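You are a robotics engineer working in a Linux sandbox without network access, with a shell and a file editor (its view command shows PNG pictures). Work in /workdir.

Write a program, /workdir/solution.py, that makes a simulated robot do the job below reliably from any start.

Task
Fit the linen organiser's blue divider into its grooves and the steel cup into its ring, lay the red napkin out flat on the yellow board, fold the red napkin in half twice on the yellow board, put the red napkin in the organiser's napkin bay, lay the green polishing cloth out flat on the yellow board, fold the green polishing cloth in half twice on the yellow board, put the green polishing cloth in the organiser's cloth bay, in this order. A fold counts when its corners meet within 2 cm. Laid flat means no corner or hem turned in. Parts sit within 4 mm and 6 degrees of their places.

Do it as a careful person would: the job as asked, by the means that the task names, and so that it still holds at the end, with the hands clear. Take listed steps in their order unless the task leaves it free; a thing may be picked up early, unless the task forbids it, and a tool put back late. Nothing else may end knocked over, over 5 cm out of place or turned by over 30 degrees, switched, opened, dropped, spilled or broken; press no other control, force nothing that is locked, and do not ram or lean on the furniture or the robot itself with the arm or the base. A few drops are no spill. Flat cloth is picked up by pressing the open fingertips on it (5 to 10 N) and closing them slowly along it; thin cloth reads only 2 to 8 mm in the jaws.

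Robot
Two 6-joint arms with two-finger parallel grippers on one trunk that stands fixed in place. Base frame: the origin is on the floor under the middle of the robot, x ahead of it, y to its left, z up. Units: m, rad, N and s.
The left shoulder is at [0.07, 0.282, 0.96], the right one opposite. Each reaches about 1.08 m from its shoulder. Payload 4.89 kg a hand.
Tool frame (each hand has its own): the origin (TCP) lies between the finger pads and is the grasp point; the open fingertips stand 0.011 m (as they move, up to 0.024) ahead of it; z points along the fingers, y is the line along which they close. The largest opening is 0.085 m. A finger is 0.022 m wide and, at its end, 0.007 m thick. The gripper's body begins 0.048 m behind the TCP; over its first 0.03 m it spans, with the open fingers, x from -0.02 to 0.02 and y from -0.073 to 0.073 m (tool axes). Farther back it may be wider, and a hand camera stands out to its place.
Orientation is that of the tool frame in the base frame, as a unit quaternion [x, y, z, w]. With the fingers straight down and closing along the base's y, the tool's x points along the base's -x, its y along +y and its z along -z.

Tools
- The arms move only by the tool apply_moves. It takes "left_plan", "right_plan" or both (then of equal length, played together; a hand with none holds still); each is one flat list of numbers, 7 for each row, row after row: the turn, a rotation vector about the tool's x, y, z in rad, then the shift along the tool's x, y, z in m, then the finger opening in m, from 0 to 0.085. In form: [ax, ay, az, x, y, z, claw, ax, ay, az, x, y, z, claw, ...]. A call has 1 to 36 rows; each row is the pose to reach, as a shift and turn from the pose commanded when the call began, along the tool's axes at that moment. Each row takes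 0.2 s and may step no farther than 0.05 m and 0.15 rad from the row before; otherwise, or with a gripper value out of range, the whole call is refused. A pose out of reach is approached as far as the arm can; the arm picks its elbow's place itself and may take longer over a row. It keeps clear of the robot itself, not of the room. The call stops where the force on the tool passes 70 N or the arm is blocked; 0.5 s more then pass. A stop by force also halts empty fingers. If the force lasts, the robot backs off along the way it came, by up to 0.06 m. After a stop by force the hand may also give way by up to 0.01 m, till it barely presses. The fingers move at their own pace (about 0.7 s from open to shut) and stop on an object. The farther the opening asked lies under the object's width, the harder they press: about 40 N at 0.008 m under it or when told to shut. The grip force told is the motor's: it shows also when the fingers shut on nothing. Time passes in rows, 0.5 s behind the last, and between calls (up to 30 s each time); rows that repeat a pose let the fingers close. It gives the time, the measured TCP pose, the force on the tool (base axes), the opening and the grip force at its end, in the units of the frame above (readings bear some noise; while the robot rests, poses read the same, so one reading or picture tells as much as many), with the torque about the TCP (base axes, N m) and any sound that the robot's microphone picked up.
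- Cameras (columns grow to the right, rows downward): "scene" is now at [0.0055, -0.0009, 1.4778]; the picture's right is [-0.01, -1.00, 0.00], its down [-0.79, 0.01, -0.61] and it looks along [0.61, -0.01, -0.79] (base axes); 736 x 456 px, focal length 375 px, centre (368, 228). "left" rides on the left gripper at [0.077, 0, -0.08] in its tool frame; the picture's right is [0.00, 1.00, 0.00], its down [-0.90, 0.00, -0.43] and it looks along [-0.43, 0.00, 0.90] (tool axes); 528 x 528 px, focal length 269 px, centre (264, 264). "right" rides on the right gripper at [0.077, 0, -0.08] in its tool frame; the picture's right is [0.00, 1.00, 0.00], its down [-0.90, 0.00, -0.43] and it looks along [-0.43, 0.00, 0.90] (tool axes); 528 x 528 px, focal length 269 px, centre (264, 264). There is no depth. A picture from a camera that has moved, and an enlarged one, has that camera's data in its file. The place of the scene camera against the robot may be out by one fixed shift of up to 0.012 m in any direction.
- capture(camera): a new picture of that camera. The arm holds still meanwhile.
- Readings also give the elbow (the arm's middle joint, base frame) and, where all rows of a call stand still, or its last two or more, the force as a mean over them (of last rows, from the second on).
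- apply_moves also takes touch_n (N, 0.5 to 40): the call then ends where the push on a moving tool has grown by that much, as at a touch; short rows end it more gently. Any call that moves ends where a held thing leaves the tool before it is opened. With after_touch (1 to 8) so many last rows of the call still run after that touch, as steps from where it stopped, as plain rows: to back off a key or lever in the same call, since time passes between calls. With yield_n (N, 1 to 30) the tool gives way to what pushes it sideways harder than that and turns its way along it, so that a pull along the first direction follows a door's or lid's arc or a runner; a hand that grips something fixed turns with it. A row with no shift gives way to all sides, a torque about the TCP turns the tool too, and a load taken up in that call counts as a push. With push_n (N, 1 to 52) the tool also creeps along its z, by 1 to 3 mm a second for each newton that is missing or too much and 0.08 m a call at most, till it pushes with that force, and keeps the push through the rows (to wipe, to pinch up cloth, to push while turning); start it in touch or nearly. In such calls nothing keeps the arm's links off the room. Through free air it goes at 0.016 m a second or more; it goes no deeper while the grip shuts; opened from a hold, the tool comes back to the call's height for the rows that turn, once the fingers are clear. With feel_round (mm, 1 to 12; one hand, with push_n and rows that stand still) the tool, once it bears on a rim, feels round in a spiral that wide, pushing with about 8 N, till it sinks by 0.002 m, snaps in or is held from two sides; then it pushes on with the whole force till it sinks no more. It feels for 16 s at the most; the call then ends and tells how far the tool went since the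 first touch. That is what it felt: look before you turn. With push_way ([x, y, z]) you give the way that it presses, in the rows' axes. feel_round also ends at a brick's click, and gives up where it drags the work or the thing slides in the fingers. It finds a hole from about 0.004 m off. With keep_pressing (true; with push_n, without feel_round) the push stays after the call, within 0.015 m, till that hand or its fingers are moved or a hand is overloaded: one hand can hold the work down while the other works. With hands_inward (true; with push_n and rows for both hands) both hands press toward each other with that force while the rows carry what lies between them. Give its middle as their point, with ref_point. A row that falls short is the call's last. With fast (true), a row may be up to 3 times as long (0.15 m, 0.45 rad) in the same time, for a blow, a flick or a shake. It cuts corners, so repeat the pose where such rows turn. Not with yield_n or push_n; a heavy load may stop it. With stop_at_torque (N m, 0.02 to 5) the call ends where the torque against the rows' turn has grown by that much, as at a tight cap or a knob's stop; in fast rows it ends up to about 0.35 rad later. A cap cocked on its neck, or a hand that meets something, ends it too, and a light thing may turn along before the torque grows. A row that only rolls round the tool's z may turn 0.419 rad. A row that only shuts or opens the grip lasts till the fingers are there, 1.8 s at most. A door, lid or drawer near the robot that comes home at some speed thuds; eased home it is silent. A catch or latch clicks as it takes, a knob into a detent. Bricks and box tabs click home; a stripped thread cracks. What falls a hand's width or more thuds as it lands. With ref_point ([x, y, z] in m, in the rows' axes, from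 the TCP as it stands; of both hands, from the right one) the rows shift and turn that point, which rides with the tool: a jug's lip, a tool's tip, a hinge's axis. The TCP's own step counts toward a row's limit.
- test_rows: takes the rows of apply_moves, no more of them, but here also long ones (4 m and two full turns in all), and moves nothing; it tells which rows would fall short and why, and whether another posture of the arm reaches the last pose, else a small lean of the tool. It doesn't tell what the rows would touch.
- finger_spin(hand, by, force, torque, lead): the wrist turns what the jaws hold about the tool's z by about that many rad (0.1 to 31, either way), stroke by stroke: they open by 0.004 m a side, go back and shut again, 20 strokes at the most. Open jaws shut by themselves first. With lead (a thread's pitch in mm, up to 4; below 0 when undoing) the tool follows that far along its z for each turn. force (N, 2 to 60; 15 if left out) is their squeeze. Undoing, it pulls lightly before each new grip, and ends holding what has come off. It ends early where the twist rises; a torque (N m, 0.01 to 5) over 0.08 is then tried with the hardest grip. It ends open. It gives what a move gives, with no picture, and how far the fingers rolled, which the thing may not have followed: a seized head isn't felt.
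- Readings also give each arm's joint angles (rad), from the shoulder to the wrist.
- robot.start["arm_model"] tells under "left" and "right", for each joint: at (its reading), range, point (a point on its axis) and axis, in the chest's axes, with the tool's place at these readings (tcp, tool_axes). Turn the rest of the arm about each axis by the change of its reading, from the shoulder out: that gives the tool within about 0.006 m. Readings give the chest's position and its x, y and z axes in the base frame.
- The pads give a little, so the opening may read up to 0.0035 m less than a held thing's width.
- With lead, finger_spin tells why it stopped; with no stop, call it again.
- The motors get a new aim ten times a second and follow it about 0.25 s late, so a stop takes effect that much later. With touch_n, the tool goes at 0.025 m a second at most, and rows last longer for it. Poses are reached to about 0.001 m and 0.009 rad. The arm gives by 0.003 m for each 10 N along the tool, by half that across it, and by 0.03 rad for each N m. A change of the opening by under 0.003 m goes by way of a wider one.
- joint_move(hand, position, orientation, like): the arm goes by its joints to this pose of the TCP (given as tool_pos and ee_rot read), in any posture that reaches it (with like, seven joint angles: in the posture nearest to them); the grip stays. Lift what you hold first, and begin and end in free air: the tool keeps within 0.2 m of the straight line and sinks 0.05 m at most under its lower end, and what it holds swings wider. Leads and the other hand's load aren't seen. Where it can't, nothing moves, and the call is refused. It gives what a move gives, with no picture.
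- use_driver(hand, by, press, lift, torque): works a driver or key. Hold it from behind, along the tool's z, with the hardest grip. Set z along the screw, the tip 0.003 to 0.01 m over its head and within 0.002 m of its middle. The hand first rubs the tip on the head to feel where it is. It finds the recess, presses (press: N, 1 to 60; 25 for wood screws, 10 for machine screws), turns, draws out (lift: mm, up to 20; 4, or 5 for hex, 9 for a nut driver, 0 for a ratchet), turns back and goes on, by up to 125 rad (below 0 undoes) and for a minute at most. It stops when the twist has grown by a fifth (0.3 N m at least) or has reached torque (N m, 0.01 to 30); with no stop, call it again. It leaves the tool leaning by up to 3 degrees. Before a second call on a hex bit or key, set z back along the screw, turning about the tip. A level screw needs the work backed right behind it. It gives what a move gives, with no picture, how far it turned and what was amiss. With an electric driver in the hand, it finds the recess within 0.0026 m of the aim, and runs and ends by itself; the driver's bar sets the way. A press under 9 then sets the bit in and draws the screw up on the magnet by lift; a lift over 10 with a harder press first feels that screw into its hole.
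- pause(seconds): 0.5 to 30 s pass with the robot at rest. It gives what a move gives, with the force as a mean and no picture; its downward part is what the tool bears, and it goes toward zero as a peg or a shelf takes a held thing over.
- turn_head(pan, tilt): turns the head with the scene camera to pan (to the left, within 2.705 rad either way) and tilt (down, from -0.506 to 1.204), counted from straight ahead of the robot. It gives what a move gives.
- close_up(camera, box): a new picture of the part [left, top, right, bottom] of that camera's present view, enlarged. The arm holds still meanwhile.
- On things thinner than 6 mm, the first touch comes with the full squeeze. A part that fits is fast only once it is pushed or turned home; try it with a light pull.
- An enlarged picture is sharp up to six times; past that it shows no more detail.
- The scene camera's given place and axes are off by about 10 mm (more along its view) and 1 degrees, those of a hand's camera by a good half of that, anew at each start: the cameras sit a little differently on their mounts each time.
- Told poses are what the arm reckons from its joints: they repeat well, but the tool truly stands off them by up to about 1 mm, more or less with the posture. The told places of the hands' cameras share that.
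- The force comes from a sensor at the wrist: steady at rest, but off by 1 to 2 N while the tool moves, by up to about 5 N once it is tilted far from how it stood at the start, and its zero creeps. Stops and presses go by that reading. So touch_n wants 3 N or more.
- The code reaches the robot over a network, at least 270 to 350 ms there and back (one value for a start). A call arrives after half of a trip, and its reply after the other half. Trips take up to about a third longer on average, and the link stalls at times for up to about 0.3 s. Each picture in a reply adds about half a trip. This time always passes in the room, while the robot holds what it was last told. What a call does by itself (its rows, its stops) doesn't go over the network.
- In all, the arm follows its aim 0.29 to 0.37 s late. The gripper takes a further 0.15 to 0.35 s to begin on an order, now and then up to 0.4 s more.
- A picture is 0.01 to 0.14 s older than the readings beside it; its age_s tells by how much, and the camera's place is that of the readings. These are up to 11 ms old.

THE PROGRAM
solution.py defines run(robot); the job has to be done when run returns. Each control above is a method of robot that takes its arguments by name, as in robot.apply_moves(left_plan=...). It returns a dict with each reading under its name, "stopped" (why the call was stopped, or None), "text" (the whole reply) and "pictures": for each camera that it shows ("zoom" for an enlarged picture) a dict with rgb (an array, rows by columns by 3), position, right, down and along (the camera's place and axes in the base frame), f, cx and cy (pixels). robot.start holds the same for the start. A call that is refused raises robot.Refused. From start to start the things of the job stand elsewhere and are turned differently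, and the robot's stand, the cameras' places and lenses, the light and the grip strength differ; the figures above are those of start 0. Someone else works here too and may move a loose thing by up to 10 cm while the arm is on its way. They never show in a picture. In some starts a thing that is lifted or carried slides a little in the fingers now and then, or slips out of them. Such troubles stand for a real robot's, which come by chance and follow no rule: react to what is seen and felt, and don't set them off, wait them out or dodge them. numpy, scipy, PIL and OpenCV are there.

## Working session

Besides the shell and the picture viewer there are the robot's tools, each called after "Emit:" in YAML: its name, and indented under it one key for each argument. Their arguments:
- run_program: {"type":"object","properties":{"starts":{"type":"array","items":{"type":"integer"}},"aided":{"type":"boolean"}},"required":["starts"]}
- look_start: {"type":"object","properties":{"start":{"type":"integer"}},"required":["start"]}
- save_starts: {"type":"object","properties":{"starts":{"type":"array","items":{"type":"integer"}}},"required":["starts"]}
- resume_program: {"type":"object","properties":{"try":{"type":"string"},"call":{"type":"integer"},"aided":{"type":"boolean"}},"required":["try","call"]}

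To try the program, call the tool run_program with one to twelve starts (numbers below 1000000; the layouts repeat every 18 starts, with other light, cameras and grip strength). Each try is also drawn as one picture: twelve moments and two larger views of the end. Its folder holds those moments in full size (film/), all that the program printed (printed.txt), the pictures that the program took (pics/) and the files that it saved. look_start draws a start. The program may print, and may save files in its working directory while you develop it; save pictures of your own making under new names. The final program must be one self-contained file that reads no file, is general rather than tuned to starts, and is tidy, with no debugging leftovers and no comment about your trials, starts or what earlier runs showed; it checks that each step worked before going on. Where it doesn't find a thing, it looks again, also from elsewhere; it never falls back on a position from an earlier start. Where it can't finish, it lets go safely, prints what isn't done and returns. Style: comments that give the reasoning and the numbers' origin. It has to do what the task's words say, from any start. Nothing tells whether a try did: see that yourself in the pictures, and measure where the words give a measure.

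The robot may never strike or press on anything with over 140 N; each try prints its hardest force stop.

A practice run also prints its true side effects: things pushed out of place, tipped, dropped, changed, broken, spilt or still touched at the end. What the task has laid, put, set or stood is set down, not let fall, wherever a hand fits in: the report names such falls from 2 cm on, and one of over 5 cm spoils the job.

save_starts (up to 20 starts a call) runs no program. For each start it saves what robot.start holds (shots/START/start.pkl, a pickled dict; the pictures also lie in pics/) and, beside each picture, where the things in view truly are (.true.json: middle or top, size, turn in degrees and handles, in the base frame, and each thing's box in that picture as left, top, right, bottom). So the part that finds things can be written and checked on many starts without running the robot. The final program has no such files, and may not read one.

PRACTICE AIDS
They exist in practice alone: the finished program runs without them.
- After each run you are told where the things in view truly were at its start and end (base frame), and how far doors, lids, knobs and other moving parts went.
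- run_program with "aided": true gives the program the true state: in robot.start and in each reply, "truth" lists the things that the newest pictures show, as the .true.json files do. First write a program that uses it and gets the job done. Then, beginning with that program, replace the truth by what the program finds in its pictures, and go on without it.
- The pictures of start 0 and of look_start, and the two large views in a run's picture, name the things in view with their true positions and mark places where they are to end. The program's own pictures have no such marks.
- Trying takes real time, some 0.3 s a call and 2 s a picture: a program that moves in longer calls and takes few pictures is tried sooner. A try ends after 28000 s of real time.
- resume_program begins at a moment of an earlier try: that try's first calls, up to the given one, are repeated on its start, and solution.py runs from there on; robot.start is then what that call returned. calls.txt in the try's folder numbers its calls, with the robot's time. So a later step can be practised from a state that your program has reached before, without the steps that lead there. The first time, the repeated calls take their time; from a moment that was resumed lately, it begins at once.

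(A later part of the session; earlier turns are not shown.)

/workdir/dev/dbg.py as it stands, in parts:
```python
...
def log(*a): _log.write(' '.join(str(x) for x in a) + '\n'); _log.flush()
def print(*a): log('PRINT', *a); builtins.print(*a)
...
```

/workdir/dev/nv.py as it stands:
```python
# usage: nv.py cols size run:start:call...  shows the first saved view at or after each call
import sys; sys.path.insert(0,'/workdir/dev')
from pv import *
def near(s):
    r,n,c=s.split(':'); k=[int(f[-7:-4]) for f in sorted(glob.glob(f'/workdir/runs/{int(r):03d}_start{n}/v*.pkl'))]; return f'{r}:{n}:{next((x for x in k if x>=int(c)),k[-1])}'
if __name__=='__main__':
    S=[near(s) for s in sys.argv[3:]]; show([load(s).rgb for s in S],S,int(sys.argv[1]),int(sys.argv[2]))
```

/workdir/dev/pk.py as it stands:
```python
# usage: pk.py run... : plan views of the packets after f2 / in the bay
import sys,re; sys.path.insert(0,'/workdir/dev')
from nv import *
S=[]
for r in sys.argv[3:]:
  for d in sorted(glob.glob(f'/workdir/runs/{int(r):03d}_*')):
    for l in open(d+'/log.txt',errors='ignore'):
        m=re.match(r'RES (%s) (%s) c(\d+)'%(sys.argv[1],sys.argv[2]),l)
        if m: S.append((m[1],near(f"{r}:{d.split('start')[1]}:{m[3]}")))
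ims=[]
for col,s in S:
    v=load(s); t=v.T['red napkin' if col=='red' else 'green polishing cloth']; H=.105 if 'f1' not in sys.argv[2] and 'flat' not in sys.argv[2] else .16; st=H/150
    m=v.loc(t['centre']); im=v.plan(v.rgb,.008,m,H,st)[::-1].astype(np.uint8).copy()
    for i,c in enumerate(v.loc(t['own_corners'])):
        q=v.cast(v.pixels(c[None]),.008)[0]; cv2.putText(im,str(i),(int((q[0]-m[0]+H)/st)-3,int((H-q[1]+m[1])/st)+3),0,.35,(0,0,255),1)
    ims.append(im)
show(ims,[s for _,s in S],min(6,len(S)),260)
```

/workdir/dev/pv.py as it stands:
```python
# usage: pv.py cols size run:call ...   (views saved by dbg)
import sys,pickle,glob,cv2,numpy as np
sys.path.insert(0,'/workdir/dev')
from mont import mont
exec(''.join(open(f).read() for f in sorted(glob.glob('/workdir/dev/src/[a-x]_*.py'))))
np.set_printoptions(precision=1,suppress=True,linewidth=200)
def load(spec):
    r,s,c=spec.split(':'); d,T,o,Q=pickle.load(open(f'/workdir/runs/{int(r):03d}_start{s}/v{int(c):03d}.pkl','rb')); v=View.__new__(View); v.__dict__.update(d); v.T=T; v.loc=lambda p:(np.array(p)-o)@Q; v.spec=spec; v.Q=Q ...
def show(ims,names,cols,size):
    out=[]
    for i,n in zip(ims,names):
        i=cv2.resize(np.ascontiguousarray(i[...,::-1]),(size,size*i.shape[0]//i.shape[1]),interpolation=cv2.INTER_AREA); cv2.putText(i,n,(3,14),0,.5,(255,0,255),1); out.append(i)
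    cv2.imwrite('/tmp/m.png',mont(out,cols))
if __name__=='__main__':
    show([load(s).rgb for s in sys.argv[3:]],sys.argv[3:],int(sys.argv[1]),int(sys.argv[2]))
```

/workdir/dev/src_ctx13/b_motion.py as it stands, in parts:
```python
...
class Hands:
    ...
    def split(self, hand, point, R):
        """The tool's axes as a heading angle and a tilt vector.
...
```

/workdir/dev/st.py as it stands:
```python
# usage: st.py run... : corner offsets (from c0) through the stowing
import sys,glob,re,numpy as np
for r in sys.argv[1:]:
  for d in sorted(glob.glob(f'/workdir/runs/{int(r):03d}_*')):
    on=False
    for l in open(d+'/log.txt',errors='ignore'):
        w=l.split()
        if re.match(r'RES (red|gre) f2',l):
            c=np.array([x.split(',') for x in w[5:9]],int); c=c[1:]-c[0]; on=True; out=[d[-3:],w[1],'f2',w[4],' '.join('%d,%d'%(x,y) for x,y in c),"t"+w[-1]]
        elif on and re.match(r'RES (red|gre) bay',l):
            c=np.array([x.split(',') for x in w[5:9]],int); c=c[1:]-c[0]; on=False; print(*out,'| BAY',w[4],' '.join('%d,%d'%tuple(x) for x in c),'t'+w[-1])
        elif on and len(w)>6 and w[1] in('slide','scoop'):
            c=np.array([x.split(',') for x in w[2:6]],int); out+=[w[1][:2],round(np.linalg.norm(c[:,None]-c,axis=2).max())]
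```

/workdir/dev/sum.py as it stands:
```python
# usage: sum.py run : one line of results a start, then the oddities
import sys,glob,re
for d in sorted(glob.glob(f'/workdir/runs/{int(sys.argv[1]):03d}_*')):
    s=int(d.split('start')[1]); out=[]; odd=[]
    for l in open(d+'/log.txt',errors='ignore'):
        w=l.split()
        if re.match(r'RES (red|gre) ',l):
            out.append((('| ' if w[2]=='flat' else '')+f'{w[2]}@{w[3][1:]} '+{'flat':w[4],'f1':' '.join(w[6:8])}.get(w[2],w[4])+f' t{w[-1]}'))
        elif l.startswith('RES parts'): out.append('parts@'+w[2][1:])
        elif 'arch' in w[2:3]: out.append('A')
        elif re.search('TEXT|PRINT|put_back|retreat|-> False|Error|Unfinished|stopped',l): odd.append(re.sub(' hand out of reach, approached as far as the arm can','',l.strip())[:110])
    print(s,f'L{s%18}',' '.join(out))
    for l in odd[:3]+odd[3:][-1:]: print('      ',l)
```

Emit:
run_program:
  starts: [187,186,191,176,199,182,184,185,188,192]
  aided: true

```text
start 187: the program ran to its end; ended at 892 s after 332 calls; force stops 0; side effects: none; picture: runs/085_start187/film.png
truly, at the start (base frame, m): divider middle [0.829, -0.052, 0.773], turned -42.0 degrees; straw cup middle [0.739, 0.035, 0.775], turned 137.0 degrees; red napkin middle [0.437, -0.04, 0.739], its own corners [[0.266, -0.015, 0.711], [0.409, -0.199, 0.705], [0.606, -0.074, 0.749], [0.467, 0.133, 0.741]], 100% lying open; yellow board top [0.686, -0.187, 0.744], turned -45.0 degrees; organiser's napkin bay top [0.834, -0.406, 0.745], turned -45.0 degrees; green polishing cloth middle [0.591, 0.119, 0.74], its own corners [[0.413, 0.13, 0.707], [0.561, -0.063, 0.742], [0.771, 0.095, 0.741], [0.61, 0.292, 0.717]], 100% lying open; organiser's cloth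 bay top [0.957, -0.283, 0.745], turned -45.0 degrees
truly, at the end (base frame, m): divider middle [0.897, -0.344, 0.772], turned -45.0 degrees; straw cup middle [0.916, -0.158, 0.78], turned 126.0 degrees; red napkin middle [0.821, -0.4, 0.75], its own corners [[0.905, -0.395, 0.746], [0.903, -0.404, 0.746], [0.903, -0.397, 0.751], [0.896, -0.387, 0.746]], 28% lying open; yellow board top [0.686, -0.187, 0.744], turned -45.0 degrees; organiser's napkin bay top [0.834, -0.406, 0.745], turned -45.0 degrees; green polishing cloth middle [0.962, -0.285, 0.751], its own corners [[0.956, -0.194, 0.746], [0.958, -0.199, 0.748], [0.95, -0.199, 0.75], [0.962, -0.207, 0.746]], 27% lying open; organiser's cloth bay top [0.958, -0.283, 0.745], turned -45.0 degrees; linen organiser middle [0.875, -0.323, 0.757], turned -45.0 degrees

start 186: the program ran to its end; ended at 833 s after 321 calls; force stops 0; side effects: none; picture: runs/085_start186/film.png
truly, at the start (base frame, m): divider middle [0.799, 0.198, 0.773], turned -44.0 degrees; straw cup middle [0.707, 0.283, 0.775], turned 127.0 degrees; red napkin middle [0.408, 0.184, 0.739], its own corners [[0.239, 0.186, 0.706], [0.419, 0.014, 0.717], [0.58, 0.193, 0.748], [0.394, 0.358, 0.74]], 100% lying open; yellow board top [0.651, 0.061, 0.744], turned -45.0 degrees; organiser's napkin bay top [0.799, -0.158, 0.745], turned -45.0 degrees; green polishing cloth middle [0.553, 0.373, 0.739], its own corners [[0.373, 0.362, 0.711], [0.542, 0.189, 0.743], [0.733, 0.37, 0.741], [0.561, 0.546, 0.715]], 99% lying open; organiser's cloth bay top [0.922, -0.035, 0.745], turned -45.0 degrees; linen organiser middle [0.84, -0.076, 0.757], turned -45.0 degrees; measure leaflet middle [0.885, 0.6, 0.873],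 turned 45.0 degrees; divider rest middle [0.799, 0.198, 0.75], turned -44.0 degrees
truly, at the end (base frame, m): divider middle [0.862, -0.096, 0.772], turned -45.0 degrees; straw cup middle [0.881, 0.089, 0.78], turned 117.0 degrees; red napkin middle [0.791, -0.155, 0.75], its own corners [[0.874, -0.158, 0.746], [0.873, -0.163, 0.748], [0.873, -0.156, 0.756], [0.87, -0.152, 0.746]], 27% lying open; yellow board top [0.651, 0.061, 0.744], turned -45.0 degrees; organiser's napkin bay top [0.799, -0.158, 0.745], turned -45.0 degrees; green polishing cloth middle [0.928, -0.034, 0.749], its own corners [[0.922, 0.058, 0.747], [0.93, 0.05, 0.749], [0.922, 0.048, 0.75], [0.926, 0.049, 0.746]], 28% lying open; organiser's cloth bay top [0.922, -0.035, 0.745], turned -45.0 degrees; linen organiser middle [0.84, -0.076, 0.757], turned -45.0 degrees

start 191: the program ran to its end; ended at 895 s after 344 calls; force stops 0; side effects: none; picture: runs/085_start191/film.png
truly, at the start (base frame, m): divider middle [0.793, -0.017, 0.773], turned -44.0 degrees; straw cup middle [0.706, 0.089, 0.775], turned 134.0 degrees; red napkin middle [0.441, -0.019, 0.741], its own corners [[0.259, -0.011, 0.741], [0.426, -0.196, 0.739], [0.615, -0.029, 0.745], [0.447, 0.156, 0.741]], 100% lying open; yellow board top [0.651, -0.151, 0.744], turned -45.0 degrees; organiser's napkin bay top [0.799, -0.371, 0.745], turned -45.0 degrees; green polishing cloth middle [0.555, 0.155, 0.74], its own corners [[0.375, 0.159, 0.711], [0.534, -0.028, 0.742], [0.734, 0.139, 0.741], [0.565, 0.329, 0.718]], 100% lying open; organiser's cloth bay top [0.922, -0.247, 0.745], turned -45.0 degrees; measure leaflet middle [0.885, 0.388, 0.873], turned 45.0 degrees; divider rest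 middle [0.793, -0.017, 0.75], turned -44.0 degrees
truly, at the end (base frame, m): divider middle [0.861, -0.31, 0.772], turned -45.0 degrees; straw cup middle [0.882, -0.124, 0.78], turned 123.0 degrees; red napkin middle [0.787, -0.369, 0.75], its own corners [[0.872, -0.375, 0.746], [0.867, -0.38, 0.748], [0.869, -0.375, 0.749], [0.867, -0.371, 0.746]], 28% lying open; yellow board top [0.651, -0.151, 0.744], turned -45.0 degrees; organiser's napkin bay top [0.799, -0.371, 0.745], turned -45.0 degrees; green polishing cloth middle [0.925, -0.251, 0.751], its own corners [[0.917, -0.162, 0.746], [0.919, -0.162, 0.747], [0.914, -0.164, 0.749], [0.928, -0.177, 0.746]], 28% lying open; organiser's cloth bay top [0.923, -0.248, 0.745], turned -45.0 degrees; linen organiser middle [0.84, -0.289, 0.757], turned -45.0 degrees

start 176: the program ran to its end; ended at 878 s after 335 calls; force stops 0; side effects: none; picture: runs/085_start176/film.png
truly, at the start (base frame, m): divider middle [0.866, 0.052, 0.773], turned -47.0 degrees; straw cup middle [0.788, 0.214, 0.775], turned -17.0 degrees; red napkin middle [0.467, 0.05, 0.738], its own corners [[0.296, 0.069, 0.71], [0.47, -0.106, 0.698], [0.638, 0.038, 0.747], [0.473, 0.224, 0.74]], 98% lying open; yellow board top [0.721, -0.081, 0.744], turned -45.0 degrees; organiser's napkin bay top [0.87, -0.3, 0.745], turned -45.0 degrees; green polishing cloth middle [0.609, 0.184, 0.741], its own corners [[0.419, 0.199, 0.738], [0.585, 0.0, 0.746], [0.789, 0.166, 0.741], [0.623, 0.366, 0.741]], 100% lying open; organiser's cloth bay top [0.993, -0.177, 0.745], turned -45.0 degrees
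truly, at the end (base frame, m): divider middle [0.931, -0.238, 0.772], turned -45.0 degrees; straw cup middle [0.952, -0.052, 0.78], turned -27.0 degrees; red napkin middle [0.859, -0.298, 0.75], its own corners [[0.947, -0.302, 0.746], [0.937, -0.31, 0.748], [0.941, -0.297, 0.749], [0.941, -0.296, 0.746]], 28% lying open; yellow board top [0.721, -0.081, 0.744], turned -45.0 degrees; organiser's napkin bay top [0.87, -0.3, 0.745], turned -45.0 degrees; green polishing cloth middle [1.0, -0.177, 0.751], its own corners [[0.999, -0.087, 0.747], [0.999, -0.09, 0.749], [0.993, -0.09, 0.75], [1.002, -0.1, 0.746]], 27% lying open; organiser's cloth bay top [0.993, -0.177, 0.745], turned -45.0 degrees; linen organiser middle [0.911, -0.217, 0.757], turned -45.0 degrees

start 199: the program ran to its end; ended at 832 s after 325 calls; force stops 0; side effects: none; picture: runs/085_start199/film.png
truly, at the start (base frame, m): divider middle [0.868, 0.121, 0.773], turned -44.0 degrees; straw cup middle [0.769, 0.215, 0.775], turned 140.0 degrees; red napkin middle [0.487, 0.099, 0.738], its own corners [[0.322, 0.108, 0.701], [0.502, -0.064, 0.709], [0.659, 0.104, 0.745], [0.476, 0.273, 0.741]], 96% lying open; yellow board top [0.721, -0.01, 0.744], turned -45.0 degrees; organiser's napkin bay top [0.87, -0.229, 0.745], turned -45.0 degrees; green polishing cloth middle [0.625, 0.293, 0.74], its own corners [[0.435, 0.277, 0.734], [0.632, 0.109, 0.747], [0.806, 0.306, 0.741], [0.618, 0.464, 0.711]], 100% lying open; organiser's cloth bay top [0.993, -0.106, 0.745], turned -45.0 degrees; measure leaflet middle [0.956, 0.529, 0.873], turned 45.0 degrees; linen organiser middle [0.91, -0.147, 0.757], turned -45.0 degrees; divider rest middle [0.868, 0.121,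 0.75], turned -44.0 degrees
truly, at the end (base frame, m): divider middle [0.933, -0.171, 0.772], turned -45.0 degrees; straw cup middle [0.951, 0.014, 0.78], turned 145.0 degrees; red napkin middle [0.857, -0.23, 0.75], its own corners [[0.942, -0.236, 0.747], [0.938, -0.241, 0.748], [0.94, -0.232, 0.749], [0.936, -0.232, 0.746]], 27% lying open; yellow board top [0.721, -0.01, 0.744], turned -45.0 degrees; organiser's napkin bay top [0.871, -0.232, 0.745], turned -45.0 degrees; green polishing cloth middle [0.997, -0.112, 0.75], its own corners [[0.993, -0.021, 0.746], [0.998, -0.026, 0.749], [0.993, -0.026, 0.75], [1.001, -0.033, 0.746]], 27% lying open; organiser's cloth bay top [0.993, -0.108, 0.745], turned -45.0 degrees; linen organiser middle [0.911, -0.149, 0.757], turned -45.0 degrees

start 182: the program ran to its end; ended at 839 s after 329 calls; force stops 0; side effects: none; picture: runs/085_start182/film.png
truly, at the start (base frame, m): divider middle [0.832, 0.082, 0.773], turned -40.0 degrees; straw cup middle [0.745, 0.177, 0.775], turned 142.0 degrees; red napkin middle [0.439, 0.084, 0.739], its own corners [[0.259, 0.099, 0.727], [0.435, -0.075, 0.702], [0.61, 0.069, 0.748], [0.449, 0.258, 0.741]], 100% lying open; yellow board top [0.686, -0.045, 0.744], turned -45.0 degrees; organiser's napkin bay top [0.834, -0.264, 0.745], turned -45.0 degrees; green polishing cloth middle [0.578, 0.249, 0.739], its own corners [[0.409, 0.26, 0.698], [0.542, 0.069, 0.741], [0.756, 0.22, 0.741], [0.603, 0.429, 0.732]], 100% lying open; organiser's cloth bay top [0.957, -0.141, 0.745], turned -45.0 degrees; measure leaflet middle [0.92, 0.494, 0.873], turned 45.0 degrees; divider rest middle [0.832, 0.082, 0.75], turned -40.0 degrees; valve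 spring middle [0.969, 0.134, 0.763], turned 135.0 degrees; linen organiser middle [0.875, -0.182, 0.757], turned -45.0 degrees
truly, at the end (base frame, m): divider middle [0.897, -0.203, 0.772], turned -45.0 degrees; straw cup middle [0.917, -0.018, 0.78], turned 132.0 degrees; red napkin middle [0.823, -0.26, 0.751], its own corners [[0.905, -0.273, 0.746], [0.904, -0.28, 0.747], [0.905, -0.272, 0.754], [0.869, -0.26, 0.745]], 28% lying open; yellow board top [0.686, -0.045, 0.744], turned -45.0 degrees; organiser's napkin bay top [0.834, -0.264, 0.745], turned -45.0 degrees; green polishing cloth middle [0.962, -0.14, 0.751], its own corners [[0.962, -0.05, 0.747], [0.962, -0.052, 0.749], [0.955, -0.054, 0.75], [0.965, -0.063, 0.746]], 28% lying open; organiser's cloth bay top [0.958, -0.141, 0.745], turned -45.0 degrees; linen organiser middle [0.875, -0.182, 0.757], turned -45.0 degrees

start 184: the program ran to its end; ended at 856 s after 334 calls; force stops 0; side effects: none; picture: runs/085_start184/film.png
truly, at the start (base frame, m): divider middle [0.794, 0.06, 0.773], turned -46.0 degrees; straw cup middle [0.697, 0.147, 0.775], turned 146.0 degrees; red napkin middle [0.44, 0.053, 0.741], its own corners [[0.257, 0.052, 0.741], [0.434, -0.124, 0.74], [0.614, 0.053, 0.745], [0.437, 0.228, 0.741]], 100% lying open; yellow board top [0.651, -0.081, 0.744], turned -45.0 degrees; organiser's napkin bay top [0.799, -0.3, 0.745], turned -45.0 degrees; green polishing cloth middle [0.549, 0.229, 0.739], its own corners [[0.387, 0.23, 0.69], [0.514, 0.048, 0.741], [0.727, 0.202, 0.741], [0.571, 0.402, 0.718]], 99% lying open; organiser's cloth bay top [0.922, -0.177, 0.745], turned -45.0 degrees; divider rest middle [0.794, 0.06, 0.75],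 turned -46.0 degrees
truly, at the end (base frame, m): divider middle [0.861, -0.238, 0.772], turned -45.0 degrees; straw cup middle [0.881, -0.053, 0.78], turned -65.0 degrees; red napkin middle [0.786, -0.3, 0.751], its own corners [[0.873, -0.304, 0.746], [0.868, -0.304, 0.747], [0.868, -0.299, 0.749], [0.866, -0.297, 0.746]], 26% lying open; yellow board top [0.651, -0.081, 0.744], turned -45.0 degrees; organiser's napkin bay top [0.799, -0.3, 0.745], turned -45.0 degrees; green polishing cloth middle [0.931, -0.178, 0.753], its own corners [[0.926, -0.087, 0.746], [0.929, -0.09, 0.748], [0.921, -0.091, 0.748], [0.938, -0.105, 0.746]], 27% lying open; organiser's cloth bay top [0.922, -0.177, 0.745], turned -45.0 degrees; linen organiser middle [0.84, -0.217, 0.757], turned -45.0 degrees

start 185: the program ran to its end; ended at 823 s after 325 calls; force stops 0; side effects: none; picture: runs/085_start185/film.png
truly, at the start (base frame, m): divider middle [0.833, -0.058, 0.773], turned -44.0 degrees; straw cup middle [0.792, 0.057, 0.775], turned -61.0 degrees; red napkin middle [0.436, -0.057, 0.739], its own corners [[0.256, -0.037, 0.73], [0.433, -0.208, 0.694], [0.607, -0.079, 0.748], [0.452, 0.116, 0.741]], 100% lying open; yellow board top [0.686, -0.187, 0.744], turned -45.0 degrees; organiser's napkin bay top [0.834, -0.406, 0.745], turned -45.0 degrees; green polishing cloth middle [0.574, 0.106, 0.74], its own corners [[0.385, 0.086, 0.733], [0.585, -0.077, 0.747], [0.754, 0.123, 0.741], [0.567, 0.275, 0.708]], 100% lying open; organiser's cloth bay top [0.957, -0.283, 0.745], turned -45.0 degrees; linen organiser middle [0.875, -0.324, 0.757], turned -45.0 degrees
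truly, at the end (base frame, m): divider middle [0.896, -0.345, 0.772], turned -45.0 degrees; straw cup middle [0.916, -0.16, 0.78], turned -77.0 degrees; red napkin middle [0.824, -0.402, 0.75], its own corners [[0.91, -0.4, 0.746], [0.907, -0.408, 0.748], [0.906, -0.398, 0.75], [0.902, -0.395, 0.746]], 27% lying open; yellow board top [0.686, -0.187, 0.744], turned -45.0 degrees; organiser's napkin bay top [0.834, -0.406, 0.745], turned -45.0 degrees; green polishing cloth middle [0.965, -0.283, 0.751], its own corners [[0.96, -0.192, 0.747], [0.961, -0.195, 0.749], [0.954, -0.199, 0.75], [0.957, -0.206, 0.746]], 27% lying open; organiser's cloth bay top [0.957, -0.283, 0.745], turned -45.0 degrees; linen organiser middle [0.875, -0.324, 0.757], turned -45.0 degrees

start 188: the program ran to its end; ended at 411 s after 168 calls; force stops 0; side effects: none; picture: runs/085_start188/film.png
truly, at the start (base frame, m): divider middle [0.911, 0.092, 0.773], turned -51.0 degrees; straw cup middle [0.788, 0.189, 0.775], turned 136.0 degrees; red napkin middle [0.517, 0.116, 0.74], its own corners [[0.341, 0.119, 0.717], [0.5, -0.06, 0.739], [0.69, 0.106, 0.741], [0.527, 0.288, 0.729]], 100% lying open; yellow board top [0.757, -0.045, 0.744], turned -45.0 degrees; organiser's napkin bay top [0.905, -0.264, 0.745], turned -45.0 degrees; green polishing cloth middle [0.656, 0.266, 0.739], its own corners [[0.473, 0.259, 0.716], [0.647, 0.082, 0.742], [0.837, 0.263, 0.741], [0.666, 0.436, 0.71]], 100% lying open; organiser's cloth bay top [1.028, -0.141, 0.745], turned -45.0 degrees
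truly, at the end (base frame, m): divider middle [0.967, -0.203, 0.772], turned -45.0 degrees; straw cup middle [0.987, -0.018, 0.78], turned 125.0 degrees; red napkin middle [0.784, -0.068, 0.746], its own corners [[0.606, -0.098, 0.745], [0.747, -0.164, 0.745], [0.951, -0.059, 0.751], [0.764, 0.098, 0.745]], 89% lying open; yellow board top [0.757, -0.045, 0.744], turned -45.0 degrees; organiser's napkin bay top [0.905, -0.264, 0.745], turned -45.0 degrees; green polishing cloth middle [0.697, 0.234, 0.741], its own corners [[0.512, 0.28, 0.741], [0.652, 0.062, 0.746], [0.869, 0.184, 0.741], [0.741, 0.409, 0.741]], 100% lying open; organiser's cloth bay top [1.028, -0.141, 0.745], turned -45.0 degrees; linen organiser middle [0.946, -0.182, 0.757], turned -45.0 degrees
Stopped: the red cloth would not lie flat on the board. Not done: lay out the red cloth, fold the red cloth, fold again the red cloth, put away the red cloth, lay out the green cloth, fold the green cloth, fold again the green cloth, put away the green cloth.

start 192: the program ran to its end; ended at 881 s after 333 calls; force stops 0; side effects: none; picture: runs/085_start192/film.png
truly, at the start (base frame, m): divider middle [0.795, 0.131, 0.773], turned -45.0 degrees; straw cup middle [0.759, 0.242, 0.775], turned -103.0 degrees; red napkin middle [0.402, 0.125, 0.739], its own corners [[0.22, 0.147, 0.735], [0.391, -0.031, 0.699], [0.573, 0.101, 0.748], [0.421, 0.298, 0.741]], 100% lying open; yellow board top [0.651, -0.01, 0.744], turned -45.0 degrees; organiser's napkin bay top [0.799, -0.229, 0.745], turned -45.0 degrees; green polishing cloth middle [0.574, 0.277, 0.741], its own corners [[0.384, 0.278, 0.742], [0.566, 0.093, 0.749], [0.756, 0.274, 0.741], [0.573, 0.459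, 0.736]], 100% lying open; organiser's cloth bay top [0.922, -0.106, 0.745], turned -45.0 degrees; linen organiser middle [0.84, -0.147, 0.757], turned -45.0 degrees; divider rest middle [0.795, 0.131, 0.75], turned -45.0 degrees
truly, at the end (base frame, m): divider middle [0.861, -0.168, 0.772], turned -45.0 degrees; straw cup middle [0.883, 0.017, 0.78], turned -98.0 degrees; red napkin middle [0.79, -0.23, 0.75], its own corners [[0.879, -0.226, 0.746], [0.874, -0.231, 0.747], [0.869, -0.223, 0.753], [0.868, -0.221, 0.746]], 28% lying open; yellow board top [0.651, -0.01, 0.744], turned -45.0 degrees; organiser's napkin bay top [0.799, -0.229, 0.745], turned -45.0 degrees; green polishing cloth middle [0.928, -0.108, 0.75], its own corners [[0.923, -0.017, 0.748], [0.928, -0.021, 0.75], [0.921, -0.024, 0.75], [0.927, -0.024, 0.746]], 27% lying open; organiser's cloth bay top [0.923, -0.106, 0.745], turned -45.0 degrees; linen organiser middle [0.84, -0.147, 0.757], turned -45.0 degrees
```

```bash
cd /workdir/dev; python3 sum.py 85; python3 st.py 85; tail -32 ../runs/085_start188/log.txt; python3 pk.py red bay 85; cp /tmp/m.png /tmp/m1.png; ls ../runs/085_start188/v1[3-9]*
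```

```text
176 L14 parts@131 | flat@164 246 t7 f1@191 -1,-1 -2,5 t17 f2@210 13 t30 bay@234 15 t29 | flat@259 254 t7 f1@286 -1,-5 -4,3 t16 f2@305 10 t26 bay@334 14 t34
182 L2 parts@126 | flat@158 248 t3 f1@185 -1,0 -2,1 t15 f2@204 8 t32 bay@228 40 t28 | flat@253 254 t7 f1@280 1,-5 -5,4 t15 f2@299 9 t26 bay@328 14 t31
184 L4 parts@137 | flat@163 248 t4 f1@190 -4,1 -6,-1 t17 f2@209 7 t34 bay@233 10 t39 | flat@258 255 t9 f1@285 1,-7 -2,4 t18 f2@304 11 t26 bay@333 22 t49
185 L5 parts@104 | flat@142 248 t6 f1@169 1,-2 -1,1 t15 f2@188 9 t33 bay@218 14 t30 | flat@249 255 t8 f1@276 -5,1 -8,-3 t16 f2@295 10 t25 bay@324 14 t43
       c38 TEXT left: row 12 (row 12: joint 3 at its end (1 is at the shoulder); short by 0.011 m and 0.0 rad)
186 L6 parts@105 | flat@138 246 t9 f1@165 1,-1 -1,5 t15 f2@184 13 t32 bay@214 12 t29 | flat@245 255 t7 f1@272 0,-4 -5,2 t14 f2@291 10 t24 bay@320 11 t24
187 L7 parts@128 | flat@161 241 t6 f1@188 -2,1 -2,1 t17 f2@207 13 t32 bay@231 18 t26 | flat@256 255 t7 f1@283 1,-6 -4,6 t16 f2@302 9 t25 bay@331 15 t37
       c38 TEXT left: row 12 (row 12: joint 3 at its end (1 is at the shoulder); short by 0.01 m and 0.0 rad)
       c86 TEXT left: row 3 (row 3: joint 3 at its end (1 is at the shoulder); short by 0.019 m and 0.0 rad)
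188 L8 parts@124 | flat@167 156 t22
       c85 TEXT left: row 3 (row 3: joint 3 at its end (1 is at the shoulder); short by 0.01 m and 0.0 rad)
       PRINT Stopped: the red cloth would not lie flat on the board. Not done: lay out the red cloth, fold the red cl
191 L11 parts@147 | flat@173 250 t3 f1@200 1,-1 -2,4 t16 f2@219 7 t34 bay@243 9 t30 | flat@268 258 t4 f1@295 -4,-1 -6,-3 t16 f2@314 12 t26 bay@343 19 t31
       c48 TEXT stopped in row 1 (right hand): the held thing left the tool; the commanded pose is now the measured o
192 L12 parts@130 | flat@163 248 t5 f1@190 -2,-1 -2,1 t15 f2@209 9 t27 bay@233 13 t36 | flat@257 260 t2 f1@284 -2,-1 -4,0 t16 f2@303 8 t28 bay@332 8 t27
199 L1 parts@128 | flat@154 249 t3 f1@181 0,-3 -2,2 t15 f2@200 9 t35 bay@224 9 t31 | flat@249 255 t7 f1@276 0,-4 -4,4 t16 f2@295 10 t27 bay@324 14 t26
176 red f2 13 13,1 6,-3 1,-2 t30 sl 13 sc 12 | BAY 15 -1,-12 -7,0 -8,0 t29
176 gre f2 10 10,3 7,1 7,0 t26 sl 9 sl 9 sc 8 | BAY 14 2,-2 -2,-6 11,-7 t34
182 red f2 8 4,4 3,2 1,-3 t32 sl 8 sc 7 | BAY 40 4,-5 -1,1 -35,-16 t28
182 gre f2 9 8,3 6,1 5,-1 t26 sl 8 sl 8 sc 8 | BAY 14 2,-1 -2,-8 12,-7 t31
184 red f2 7 4,-2 4,-1 0,-5 t34 sl 5 sc 10 | BAY 10 -3,-4 -7,0 -10,0 t39
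184 gre f2 11 9,7 6,4 9,0 t26 sl 10 sl 11 sc 8 | BAY 22 4,0 -1,-7 21,-5 t49
185 red f2 9 6,7 4,5 2,-1 t33 sl 9 sl 10 sc 12 | BAY 14 4,-8 -4,-2 -9,-2 t30
185 gre f2 10 4,0 7,0 1,-7 t25 sl 9 sl 9 sc 9 | BAY 14 3,-2 1,-10 8,-12 t43
186 red f2 13 8,6 3,2 1,0 t32 sl 12 sl 10 sc 11 | BAY 12 2,-5 -3,0 -7,1 t29
186 gre f2 10 10,0 8,-2 5,-2 t24 sl 10 sl 10 sc 11 | BAY 11 11,0 7,-7 9,-4 t24
187 red f2 13 9,8 6,5 0,-2 t32 sl 13 sc 11 | BAY 18 5,-8 0,-3 -12,-1 t26
187 gre f2 9 8,0 5,-2 7,-2 t25 sl 8 sl 8 sc 7 | BAY 15 5,-2 -1,-8 13,-5 t37
191 red f2 7 7,1 4,0 1,-1 t34 sl 8 sc 7 | BAY 9 0,-7 -2,-2 -6,0 t30
191 gre f2 12 5,6 6,3 1,-5 t26 sl 13 sl 12 sc 8 | BAY 19 2,2 0,-3 19,-3 t31
192 red f2 9 5,2 5,-3 2,-3 t27 sl 8 sc 12 | BAY 13 0,-7 -9,-5 -11,-4 t36
192 gre f2 8 7,1 5,-2 1,-3 t28 sl 7 sl 7 sc 8 | BAY 8 6,1 3,-6 7,-2 t27
199 red f2 9 9,1 5,-1 3,-1 t35 sl 10 sc 9 | BAY 9 0,-7 -5,1 -7,-2 t31
199 gre f2 10 9,4 7,2 4,-2 t27 sl 10 sl 11 sc 8 | BAY 14 7,0 3,-4 14,-3 t26
RES edge -0.1763 [-2.5,-0.0,0.0]
 147 c60 insert left [209.6,37.0,29.2] 0.03 -> True
 152 c64 divider_seated left -> True
     TRUE divider [260.7,37.2,28.4] yaw -0.1 tilt 0
     c85 TEXT left hand out of reach, approached as far as the arm can: row 3 (row 3: joint 3 at its end (1 is at the shoulder); short by 0.01 m and 0.0 rad)
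 211 c85 free_cup [-142.0,187.0,0.0] -> None
 281 c114 insert right [143.3,181.1,44.0] 0.023 -> True
     TRUE straw cup [144.3,182.4,36.4] yaw -10.1 tilt 0
RES parts c124
  c131 slide -409,-174,-27 -171,-190,-4 -154,61,-3 -401,77,-9 top 0
     seen -392,-169 -174,-189 -156,4 -396,56
  c137 slide -414,-199,-22 -170,-202,-30 -153,37,-3 -400,52,-9 top 0
     seen -403,-186 -172,-180 -158,0 -397,51
  c142 sweep -411,-196,-10 -163,-197,-31 -142,-21,7 -375,53,-3 top 17 l 7.0
  c145 sweep -283,-206,-32 -148,-155,1 -74,44,7 -283,33,-3 top 28
 360 c146 hop [-175.0,-25.0,0.0] -0.0816 1 ((0 0.005 0.055) (0.06 0.025 0.055) (0.095 0.005 0.012) (0.1 0.005 0.004)) -> True
     seen -168,-198 -45,-60 -73,45 -292,-75
  c153 slide -113,-201,-19 22,-147,1 129,39,8 -116,46,1 top 19
     seen -110,-194 21,-192 131,43 -115,48
  c159 slide -80,-146,1 68,-94,1 136,127,7 -108,104,1 top 22
     seen -82,-145 60,-118 139,131 -110,104
  c165 slide -69,-143,1 77,-90,1 148,128,7 -96,107,1 top 22
     seen -70,-144 71,-116 149,134 -97,106
RES red flat c167 156 263 top 22
PRINT Stopped: the red cloth would not lie flat on the board. Not done: lay out the red cloth, fold the red cloth, fold again the red cloth, put away the red cloth, lay out the green cloth, fold the green cloth, fold again the green cloth, put away the green cloth.
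../runs/085_start188/v133.pkl
../runs/085_start188/v139.pkl
../runs/085_start188/v148.pkl
../runs/085_start188/v155.pkl
../runs/085_start188/v161.pkl
../runs/085_start188/v167.pkl
```

View /tmp/m1.png

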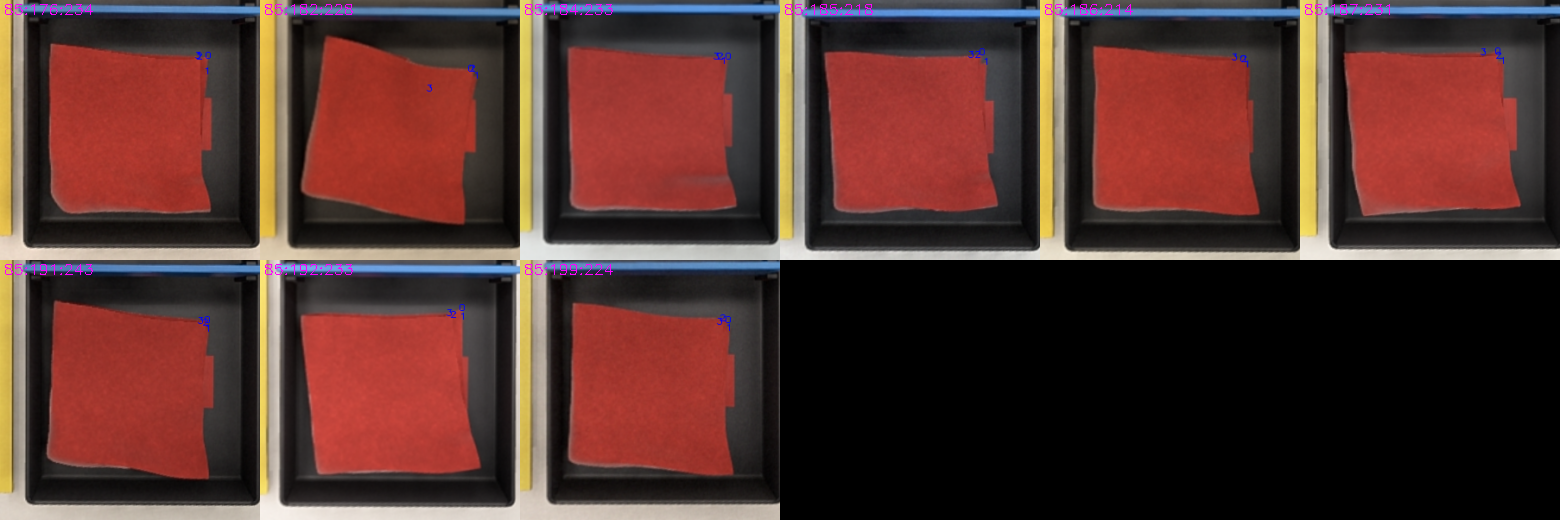

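```bash
cd /workdir/dev; python3 nv.py 4 390 85:188:139 85:188:148 85:188:155 85:188:167; ls ../runs/085_start188/ ../runs/085_start188/pics | head -80; grep -h -A12 "RES red f2" ../runs/085_start182/log.txt; sed -n 138,148p ../runs/085_start188/calls.txt | cut -c1-250
```

```text
../runs/085_start188/:
calls.txt
film
film.png
log.txt
pics
printed.txt
solution.py
v001.pkl
v009.pkl
v011.pkl
v013.pkl
v015.pkl
v017.pkl
v019.pkl
v022.pkl
v024.pkl
v026.pkl
v029.pkl
v031.pkl
v033.pkl
v040.pkl
v042.pkl
v048.pkl
v064.pkl
v066.pkl
v068.pkl
v070.pkl
v087.pkl
v089.pkl
v092.pkl
v094.pkl
v096.pkl
v098.pkl
v118.pkl
v120.pkl
v122.pkl
v124.pkl
v127.pkl
v133.pkl
v139.pkl
v148.pkl
v155.pkl
v161.pkl
v167.pkl

../runs/085_start188/pics:
000_left.json
000_left.png
000_right.json
000_right.png
000_scene.json
000_scene.png
001_scene.json
001_scene.png
012_right.json
012_right.png
014_right.json
014_right.png
017_right.json
017_right.png
020_right.json
020_right.png
022_right.json
022_right.png
025_right.json
025_right.png
029_left.json
029_left.png
031_left.json
031_left.png
034_left.json
034_left.png
038_left.json
038_left.png
041_left.json
041_left.png
043_left.json
043_left.png
053_left.json
RES red f2 c204 8 -2,-1 2,3 1,1 -1,-4 top 32
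  c214 slide 27,-78,2 31,-74,2 30,-76,5 28,-81,1 top 28
     seen 10,-200 140,-206 150,-74 28,-73
  c220 scoop 25,-85,2 29,-81,2 26,-86,3 28,-88,1 top 28 r 2.6
LAY red - scoop c220 7 -3,3 1,7 -1,1 end 93
  c221 carry 27,-146,77 31,-131,76 25,-130,89 32,-147,75 top 199 r 2.3
LAY red 0 wall c223 40 -16,35 -11,38 -18,32 end 78
RES red bay c228 40 8,5 12,0 7,6 -27,-11 top 28
     seen -399,8 -185,-29 -141,232 -404,257
  c234 sweep -416,14,-33 -176,18,-3 -134,228,-3 -390,274,-7 top 13 l 2.6
  c237 sweep -304,-83,-3 -57,-38,1 -83,212,-3 -341,177,-3 top 9
 593 c238 hop [-198.0,-14.3,0.0] -0.1694 -1 ((0 -0.005 0.04) (0.081 -0.05 0.04) (0.111 -0.035 0.012) (0.116 -0.035 0.004)) -> True
     seen -313,-91 -59,-37 -85,206 -346,175
138 336.1 s apply_moves
139 336.5 s capture
140 339.2 s apply_moves
141 341.3 s apply_moves
142 346.7 s apply_moves
143 347.8 s apply_moves
144 353.0 s apply_moves
145 359.0 s apply_moves
146 360.3 s apply_moves
147 363.1 s apply_moves
148 363.5 s capture
```

View /tmp/m.png

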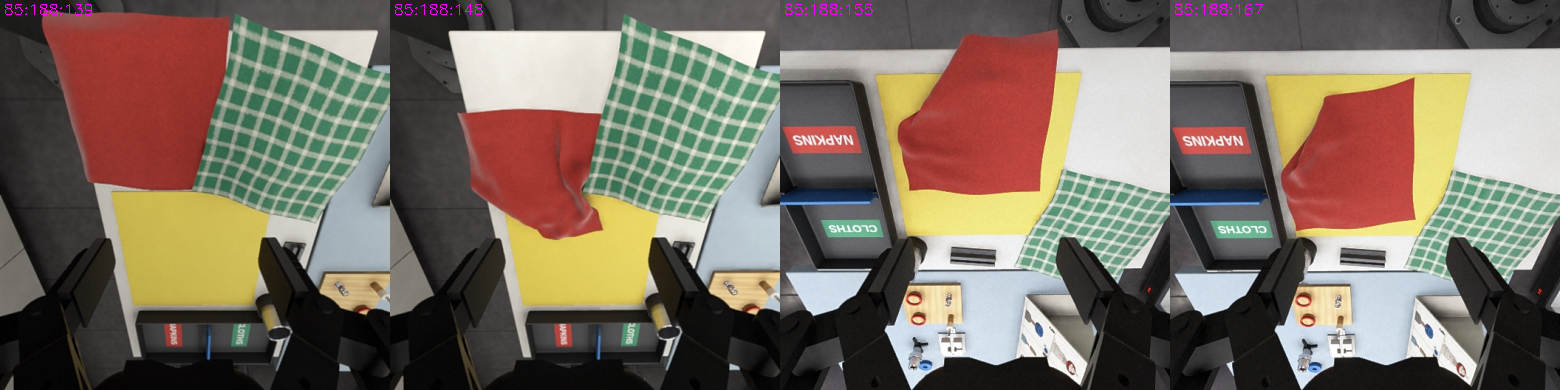

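```bash
cd /workdir/dev; cat > hp4.py <<'E'
import sys,glob,re,numpy as np
for r in sys.argv[1:]:
  for d in sorted(glob.glob(f'/workdir/runs/{int(r):03d}_*')):
    L=open(d+'/log.txt',errors='ignore').read().split('\n')
    for i,l in enumerate(L):
        if ' hop ' in l and ' 1 ((' in l:
            w=l.split(); a=L[i-2].split(); b=L[i-1].split(); S=[x.split() for x in L[:i] if 'seen' in x]
            fl=next((x for x in L[i:] if x.startswith('RES red flat')),'').split()
            print(r,d[-3:],'L%d'%(int(d.split('start')[1])%18),'first',*S[0][2:4],'v',w[3].split(',')[1],'| pinch',a[3],a[4],a[-1],'| after',b[3],b[4],b[-1],'flat',fl[4])
E
python3 hp4.py 73 81 82 83 84 85 | sort -k3,3V
```

```text
81 198 L0 first -174,-179 -123,18 v -25.0 | pinch -193,-185,-82 -163,-57,16 2.0 | after -69,-188,-74 -31,-8,5 5 flat 248
82 180 L0 first -174,-180 -123,19 v -25.0 | pinch -178,-192,-49 -134,-45,10 7.1 | after -90,-195,-57 -33,8,1 25 flat 248
83 180 L0 first -174,-180 -123,18 v -25.0 | pinch -189,-185,-81 -139,-51,6 2.0 | after -72,-188,-72 -30,-12,2 7 flat 248
84 180 L0 first -174,-180 -124,19 v -25.0 | pinch -176,-181,-68 -165,-71,29 8.5 | after -147,-186,-4 -33,-20,10 34 flat 122
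82 183 L3 first -112,-180 -150,64 v -9.8 | pinch -108,-187,-33 -154,-5,-1 3.6 | after -22,-192,-34 -44,31,2 6 flat 247
83 183 L3 first -112,-180 -151,65 v -10.8 | pinch -108,-189,-29 -151,-41,25 2.2 | after -23,-199,-19 -32,33,3 9 flat 240
84 183 L3 first -112,-180 -153,66 v -10.8 | pinch -106,-189,-21 -145,-18,19 2.2 | after -23,-198,-19 -38,40,6 7 flat 245
81 186 L6 first -135,-177 -139,42 v -25.0 | pinch -130,-185,-63 -165,-39,10 3.8 | after -35,-190,-57 -47,12,14 14 flat 245
82 186 L6 first -136,-179 -140,44 v -25.0 | pinch -126,-183,-57 -155,-44,13 1.9 | after -37,-192,-54 -44,13,6 6 flat 248
83 186 L6 first -134,-178 -140,44 v -25.0 | pinch -127,-184,-60 -164,-29,10 1.9 | after -24,-190,-54 -49,15,9 9 flat 248
84 186 L6 first -135,-178 -140,44 v -25.0 | pinch -131,-185,-63 -165,-28,8 1.9 | after -25,-190,-55 -49,15,10 10 flat 249
85 186 L6 first -135,-178 -139,43 v -25.0 | pinch -134,-180,-67 -168,-33,5 4.5 | after -21,-190,-52 -46,17,13 13 flat 246
81 187 L7 first -180,-181 -133,24 v -25.0 | pinch -191,-191,-63 -146,-34,7 3.6 | after -99,-192,-62 -38,3,2 25 flat 247
82 187 L7 first -183,-182 -132,24 v -25.0 | pinch -192,-190,-65 -143,-35,6 2.0 | after -97,-193,-62 -40,4,2 26 flat 248
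83 187 L7 first -182,-182 -132,23 v -25.0 | pinch -193,-192,-64 -154,-32,11 2.4 | after -103,-197,-59 -39,2,7 28 flat 247
84 187 L7 first -180,-181 -132,23 v -25.0 | pinch -194,-190,-64 -143,-38,5 2.0 | after -90,-197,-55 -44,11,2 26 flat 248
85 187 L7 first -179,-180 -132,23 v -25.0 | pinch -186,-193,-57 -149,-39,19 7.2 | after -85,-202,-23 -31,10,16 16 flat 241
85 188 L8 first -174,-189 -156,4 v -25.0 | pinch -163,-197,-31 -142,-21,7 7.0 | after -148,-155,1 -74,44,7 28 flat 156
81 189 L9 first -166,-181 -150,16 v -25.0 | pinch -168,-186,-66 -148,-39,11 2.3 | after -64,-188,-64 -47,7,2 4 flat 248
83 189 L9 first -165,-180 -150,17 v -25.0 | pinch -170,-185,-68 -150,-40,12 2.3 | after -62,-190,-62 -48,5,4 4 flat 247
84 189 L9 first -165,-180 -151,17 v -25.0 | pinch -172,-185,-67 -149,-37,11 2.3 | after -62,-190,-63 -49,7,7 12 flat 247
82 190 L10 first -119,-182 -145,56 v -17.9 | pinch -113,-185,-51 -160,-22,10 1.8 | after -13,-193,-39 -44,29,4 9 flat 248
84 190 L10 first -117,-179 -144,56 v -17.9 | pinch -112,-185,-50 -160,-23,11 2.4 | after -17,-193,-40 -43,27,4 10 flat 248
85 192 L12 first -164,-178 -132,17 v -25.0 | pinch -170,-184,-82 -159,-48,12 2.0 | after -60,-190,-72 -31,-4,3 5 flat 248
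81 193 L13 first -169,-181 -149,33 v -25.0 | pinch -164,-186,-65 -145,-50,2 2.5 | after -70,-190,-64 -51,6,2 5 flat 247
82 193 L13 first -166,-179 -149,32 v -25.0 | pinch -169,-187,-65 -153,-62,28 2.8 | after -71,-193,-58 -44,5,7 11 flat 246
81 176 L14 first -157,-179 -140,18 v -52.0 | pinch -158,-185,-57 -134,-33,7 2.8 | after -36,-187,-52 -62,13,1 7 flat 248
81 194 L14 first -158,-180 -140,26 v -53.0 | pinch -156,-186,-61 -137,-49,12 2.4 | after -21,-186,-48 -58,14,13 13 flat 248
82 176 L14 first -159,-180 -140,17 v -53.0 | pinch -153,-180,-51 -127,-49,3 2.0 | after -34,-191,-36 -45,-3,1 15 flat 247
83 176 L14 first -158,-179 -140,21 v -52.0 | pinch -157,-187,-60 -135,-33,7 2.5 | after -25,-186,-49 -65,19,1 6 flat 248
84 176 L14 first -158,-179 -139,19 v -53.0 | pinch -158,-186,-59 -130,-42,6 2.5 | after -28,-185,-32 -42,12,1 15 flat 245
85 176 L14 first -159,-180 -139,25 v -53.0 | pinch -156,-188,-61 -139,-47,10 8.4 | after -26,-198,-39 -41,8,12 14 flat 246
81 195 L15 first -168,-179 -167,-14 v -38.0 | pinch -172,-186,-78 -163,-43,-2 2.1 | after -62,-188,-73 -69,-2,1 3 flat 248
84 195 L15 first -168,-179 -166,-16 v -39.2 | pinch -172,-185,-79 -162,-43,-2 2.1 | after -59,-188,-70 -68,0,1 2 flat 248
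82 196 L16 first -170,-189 -161,-12 v -37.0 | pinch -163,-187,-55 -152,-28,3 1.9 | after -52,-187,-51 -69,14,3 5 flat 246
84 178 L16 first -170,-188 -162,-2 v -25.0 | pinch -170,-186,-64 -155,-30,-2 2.0 | after -57,-185,-54 -64,17,1 3 flat 249
```

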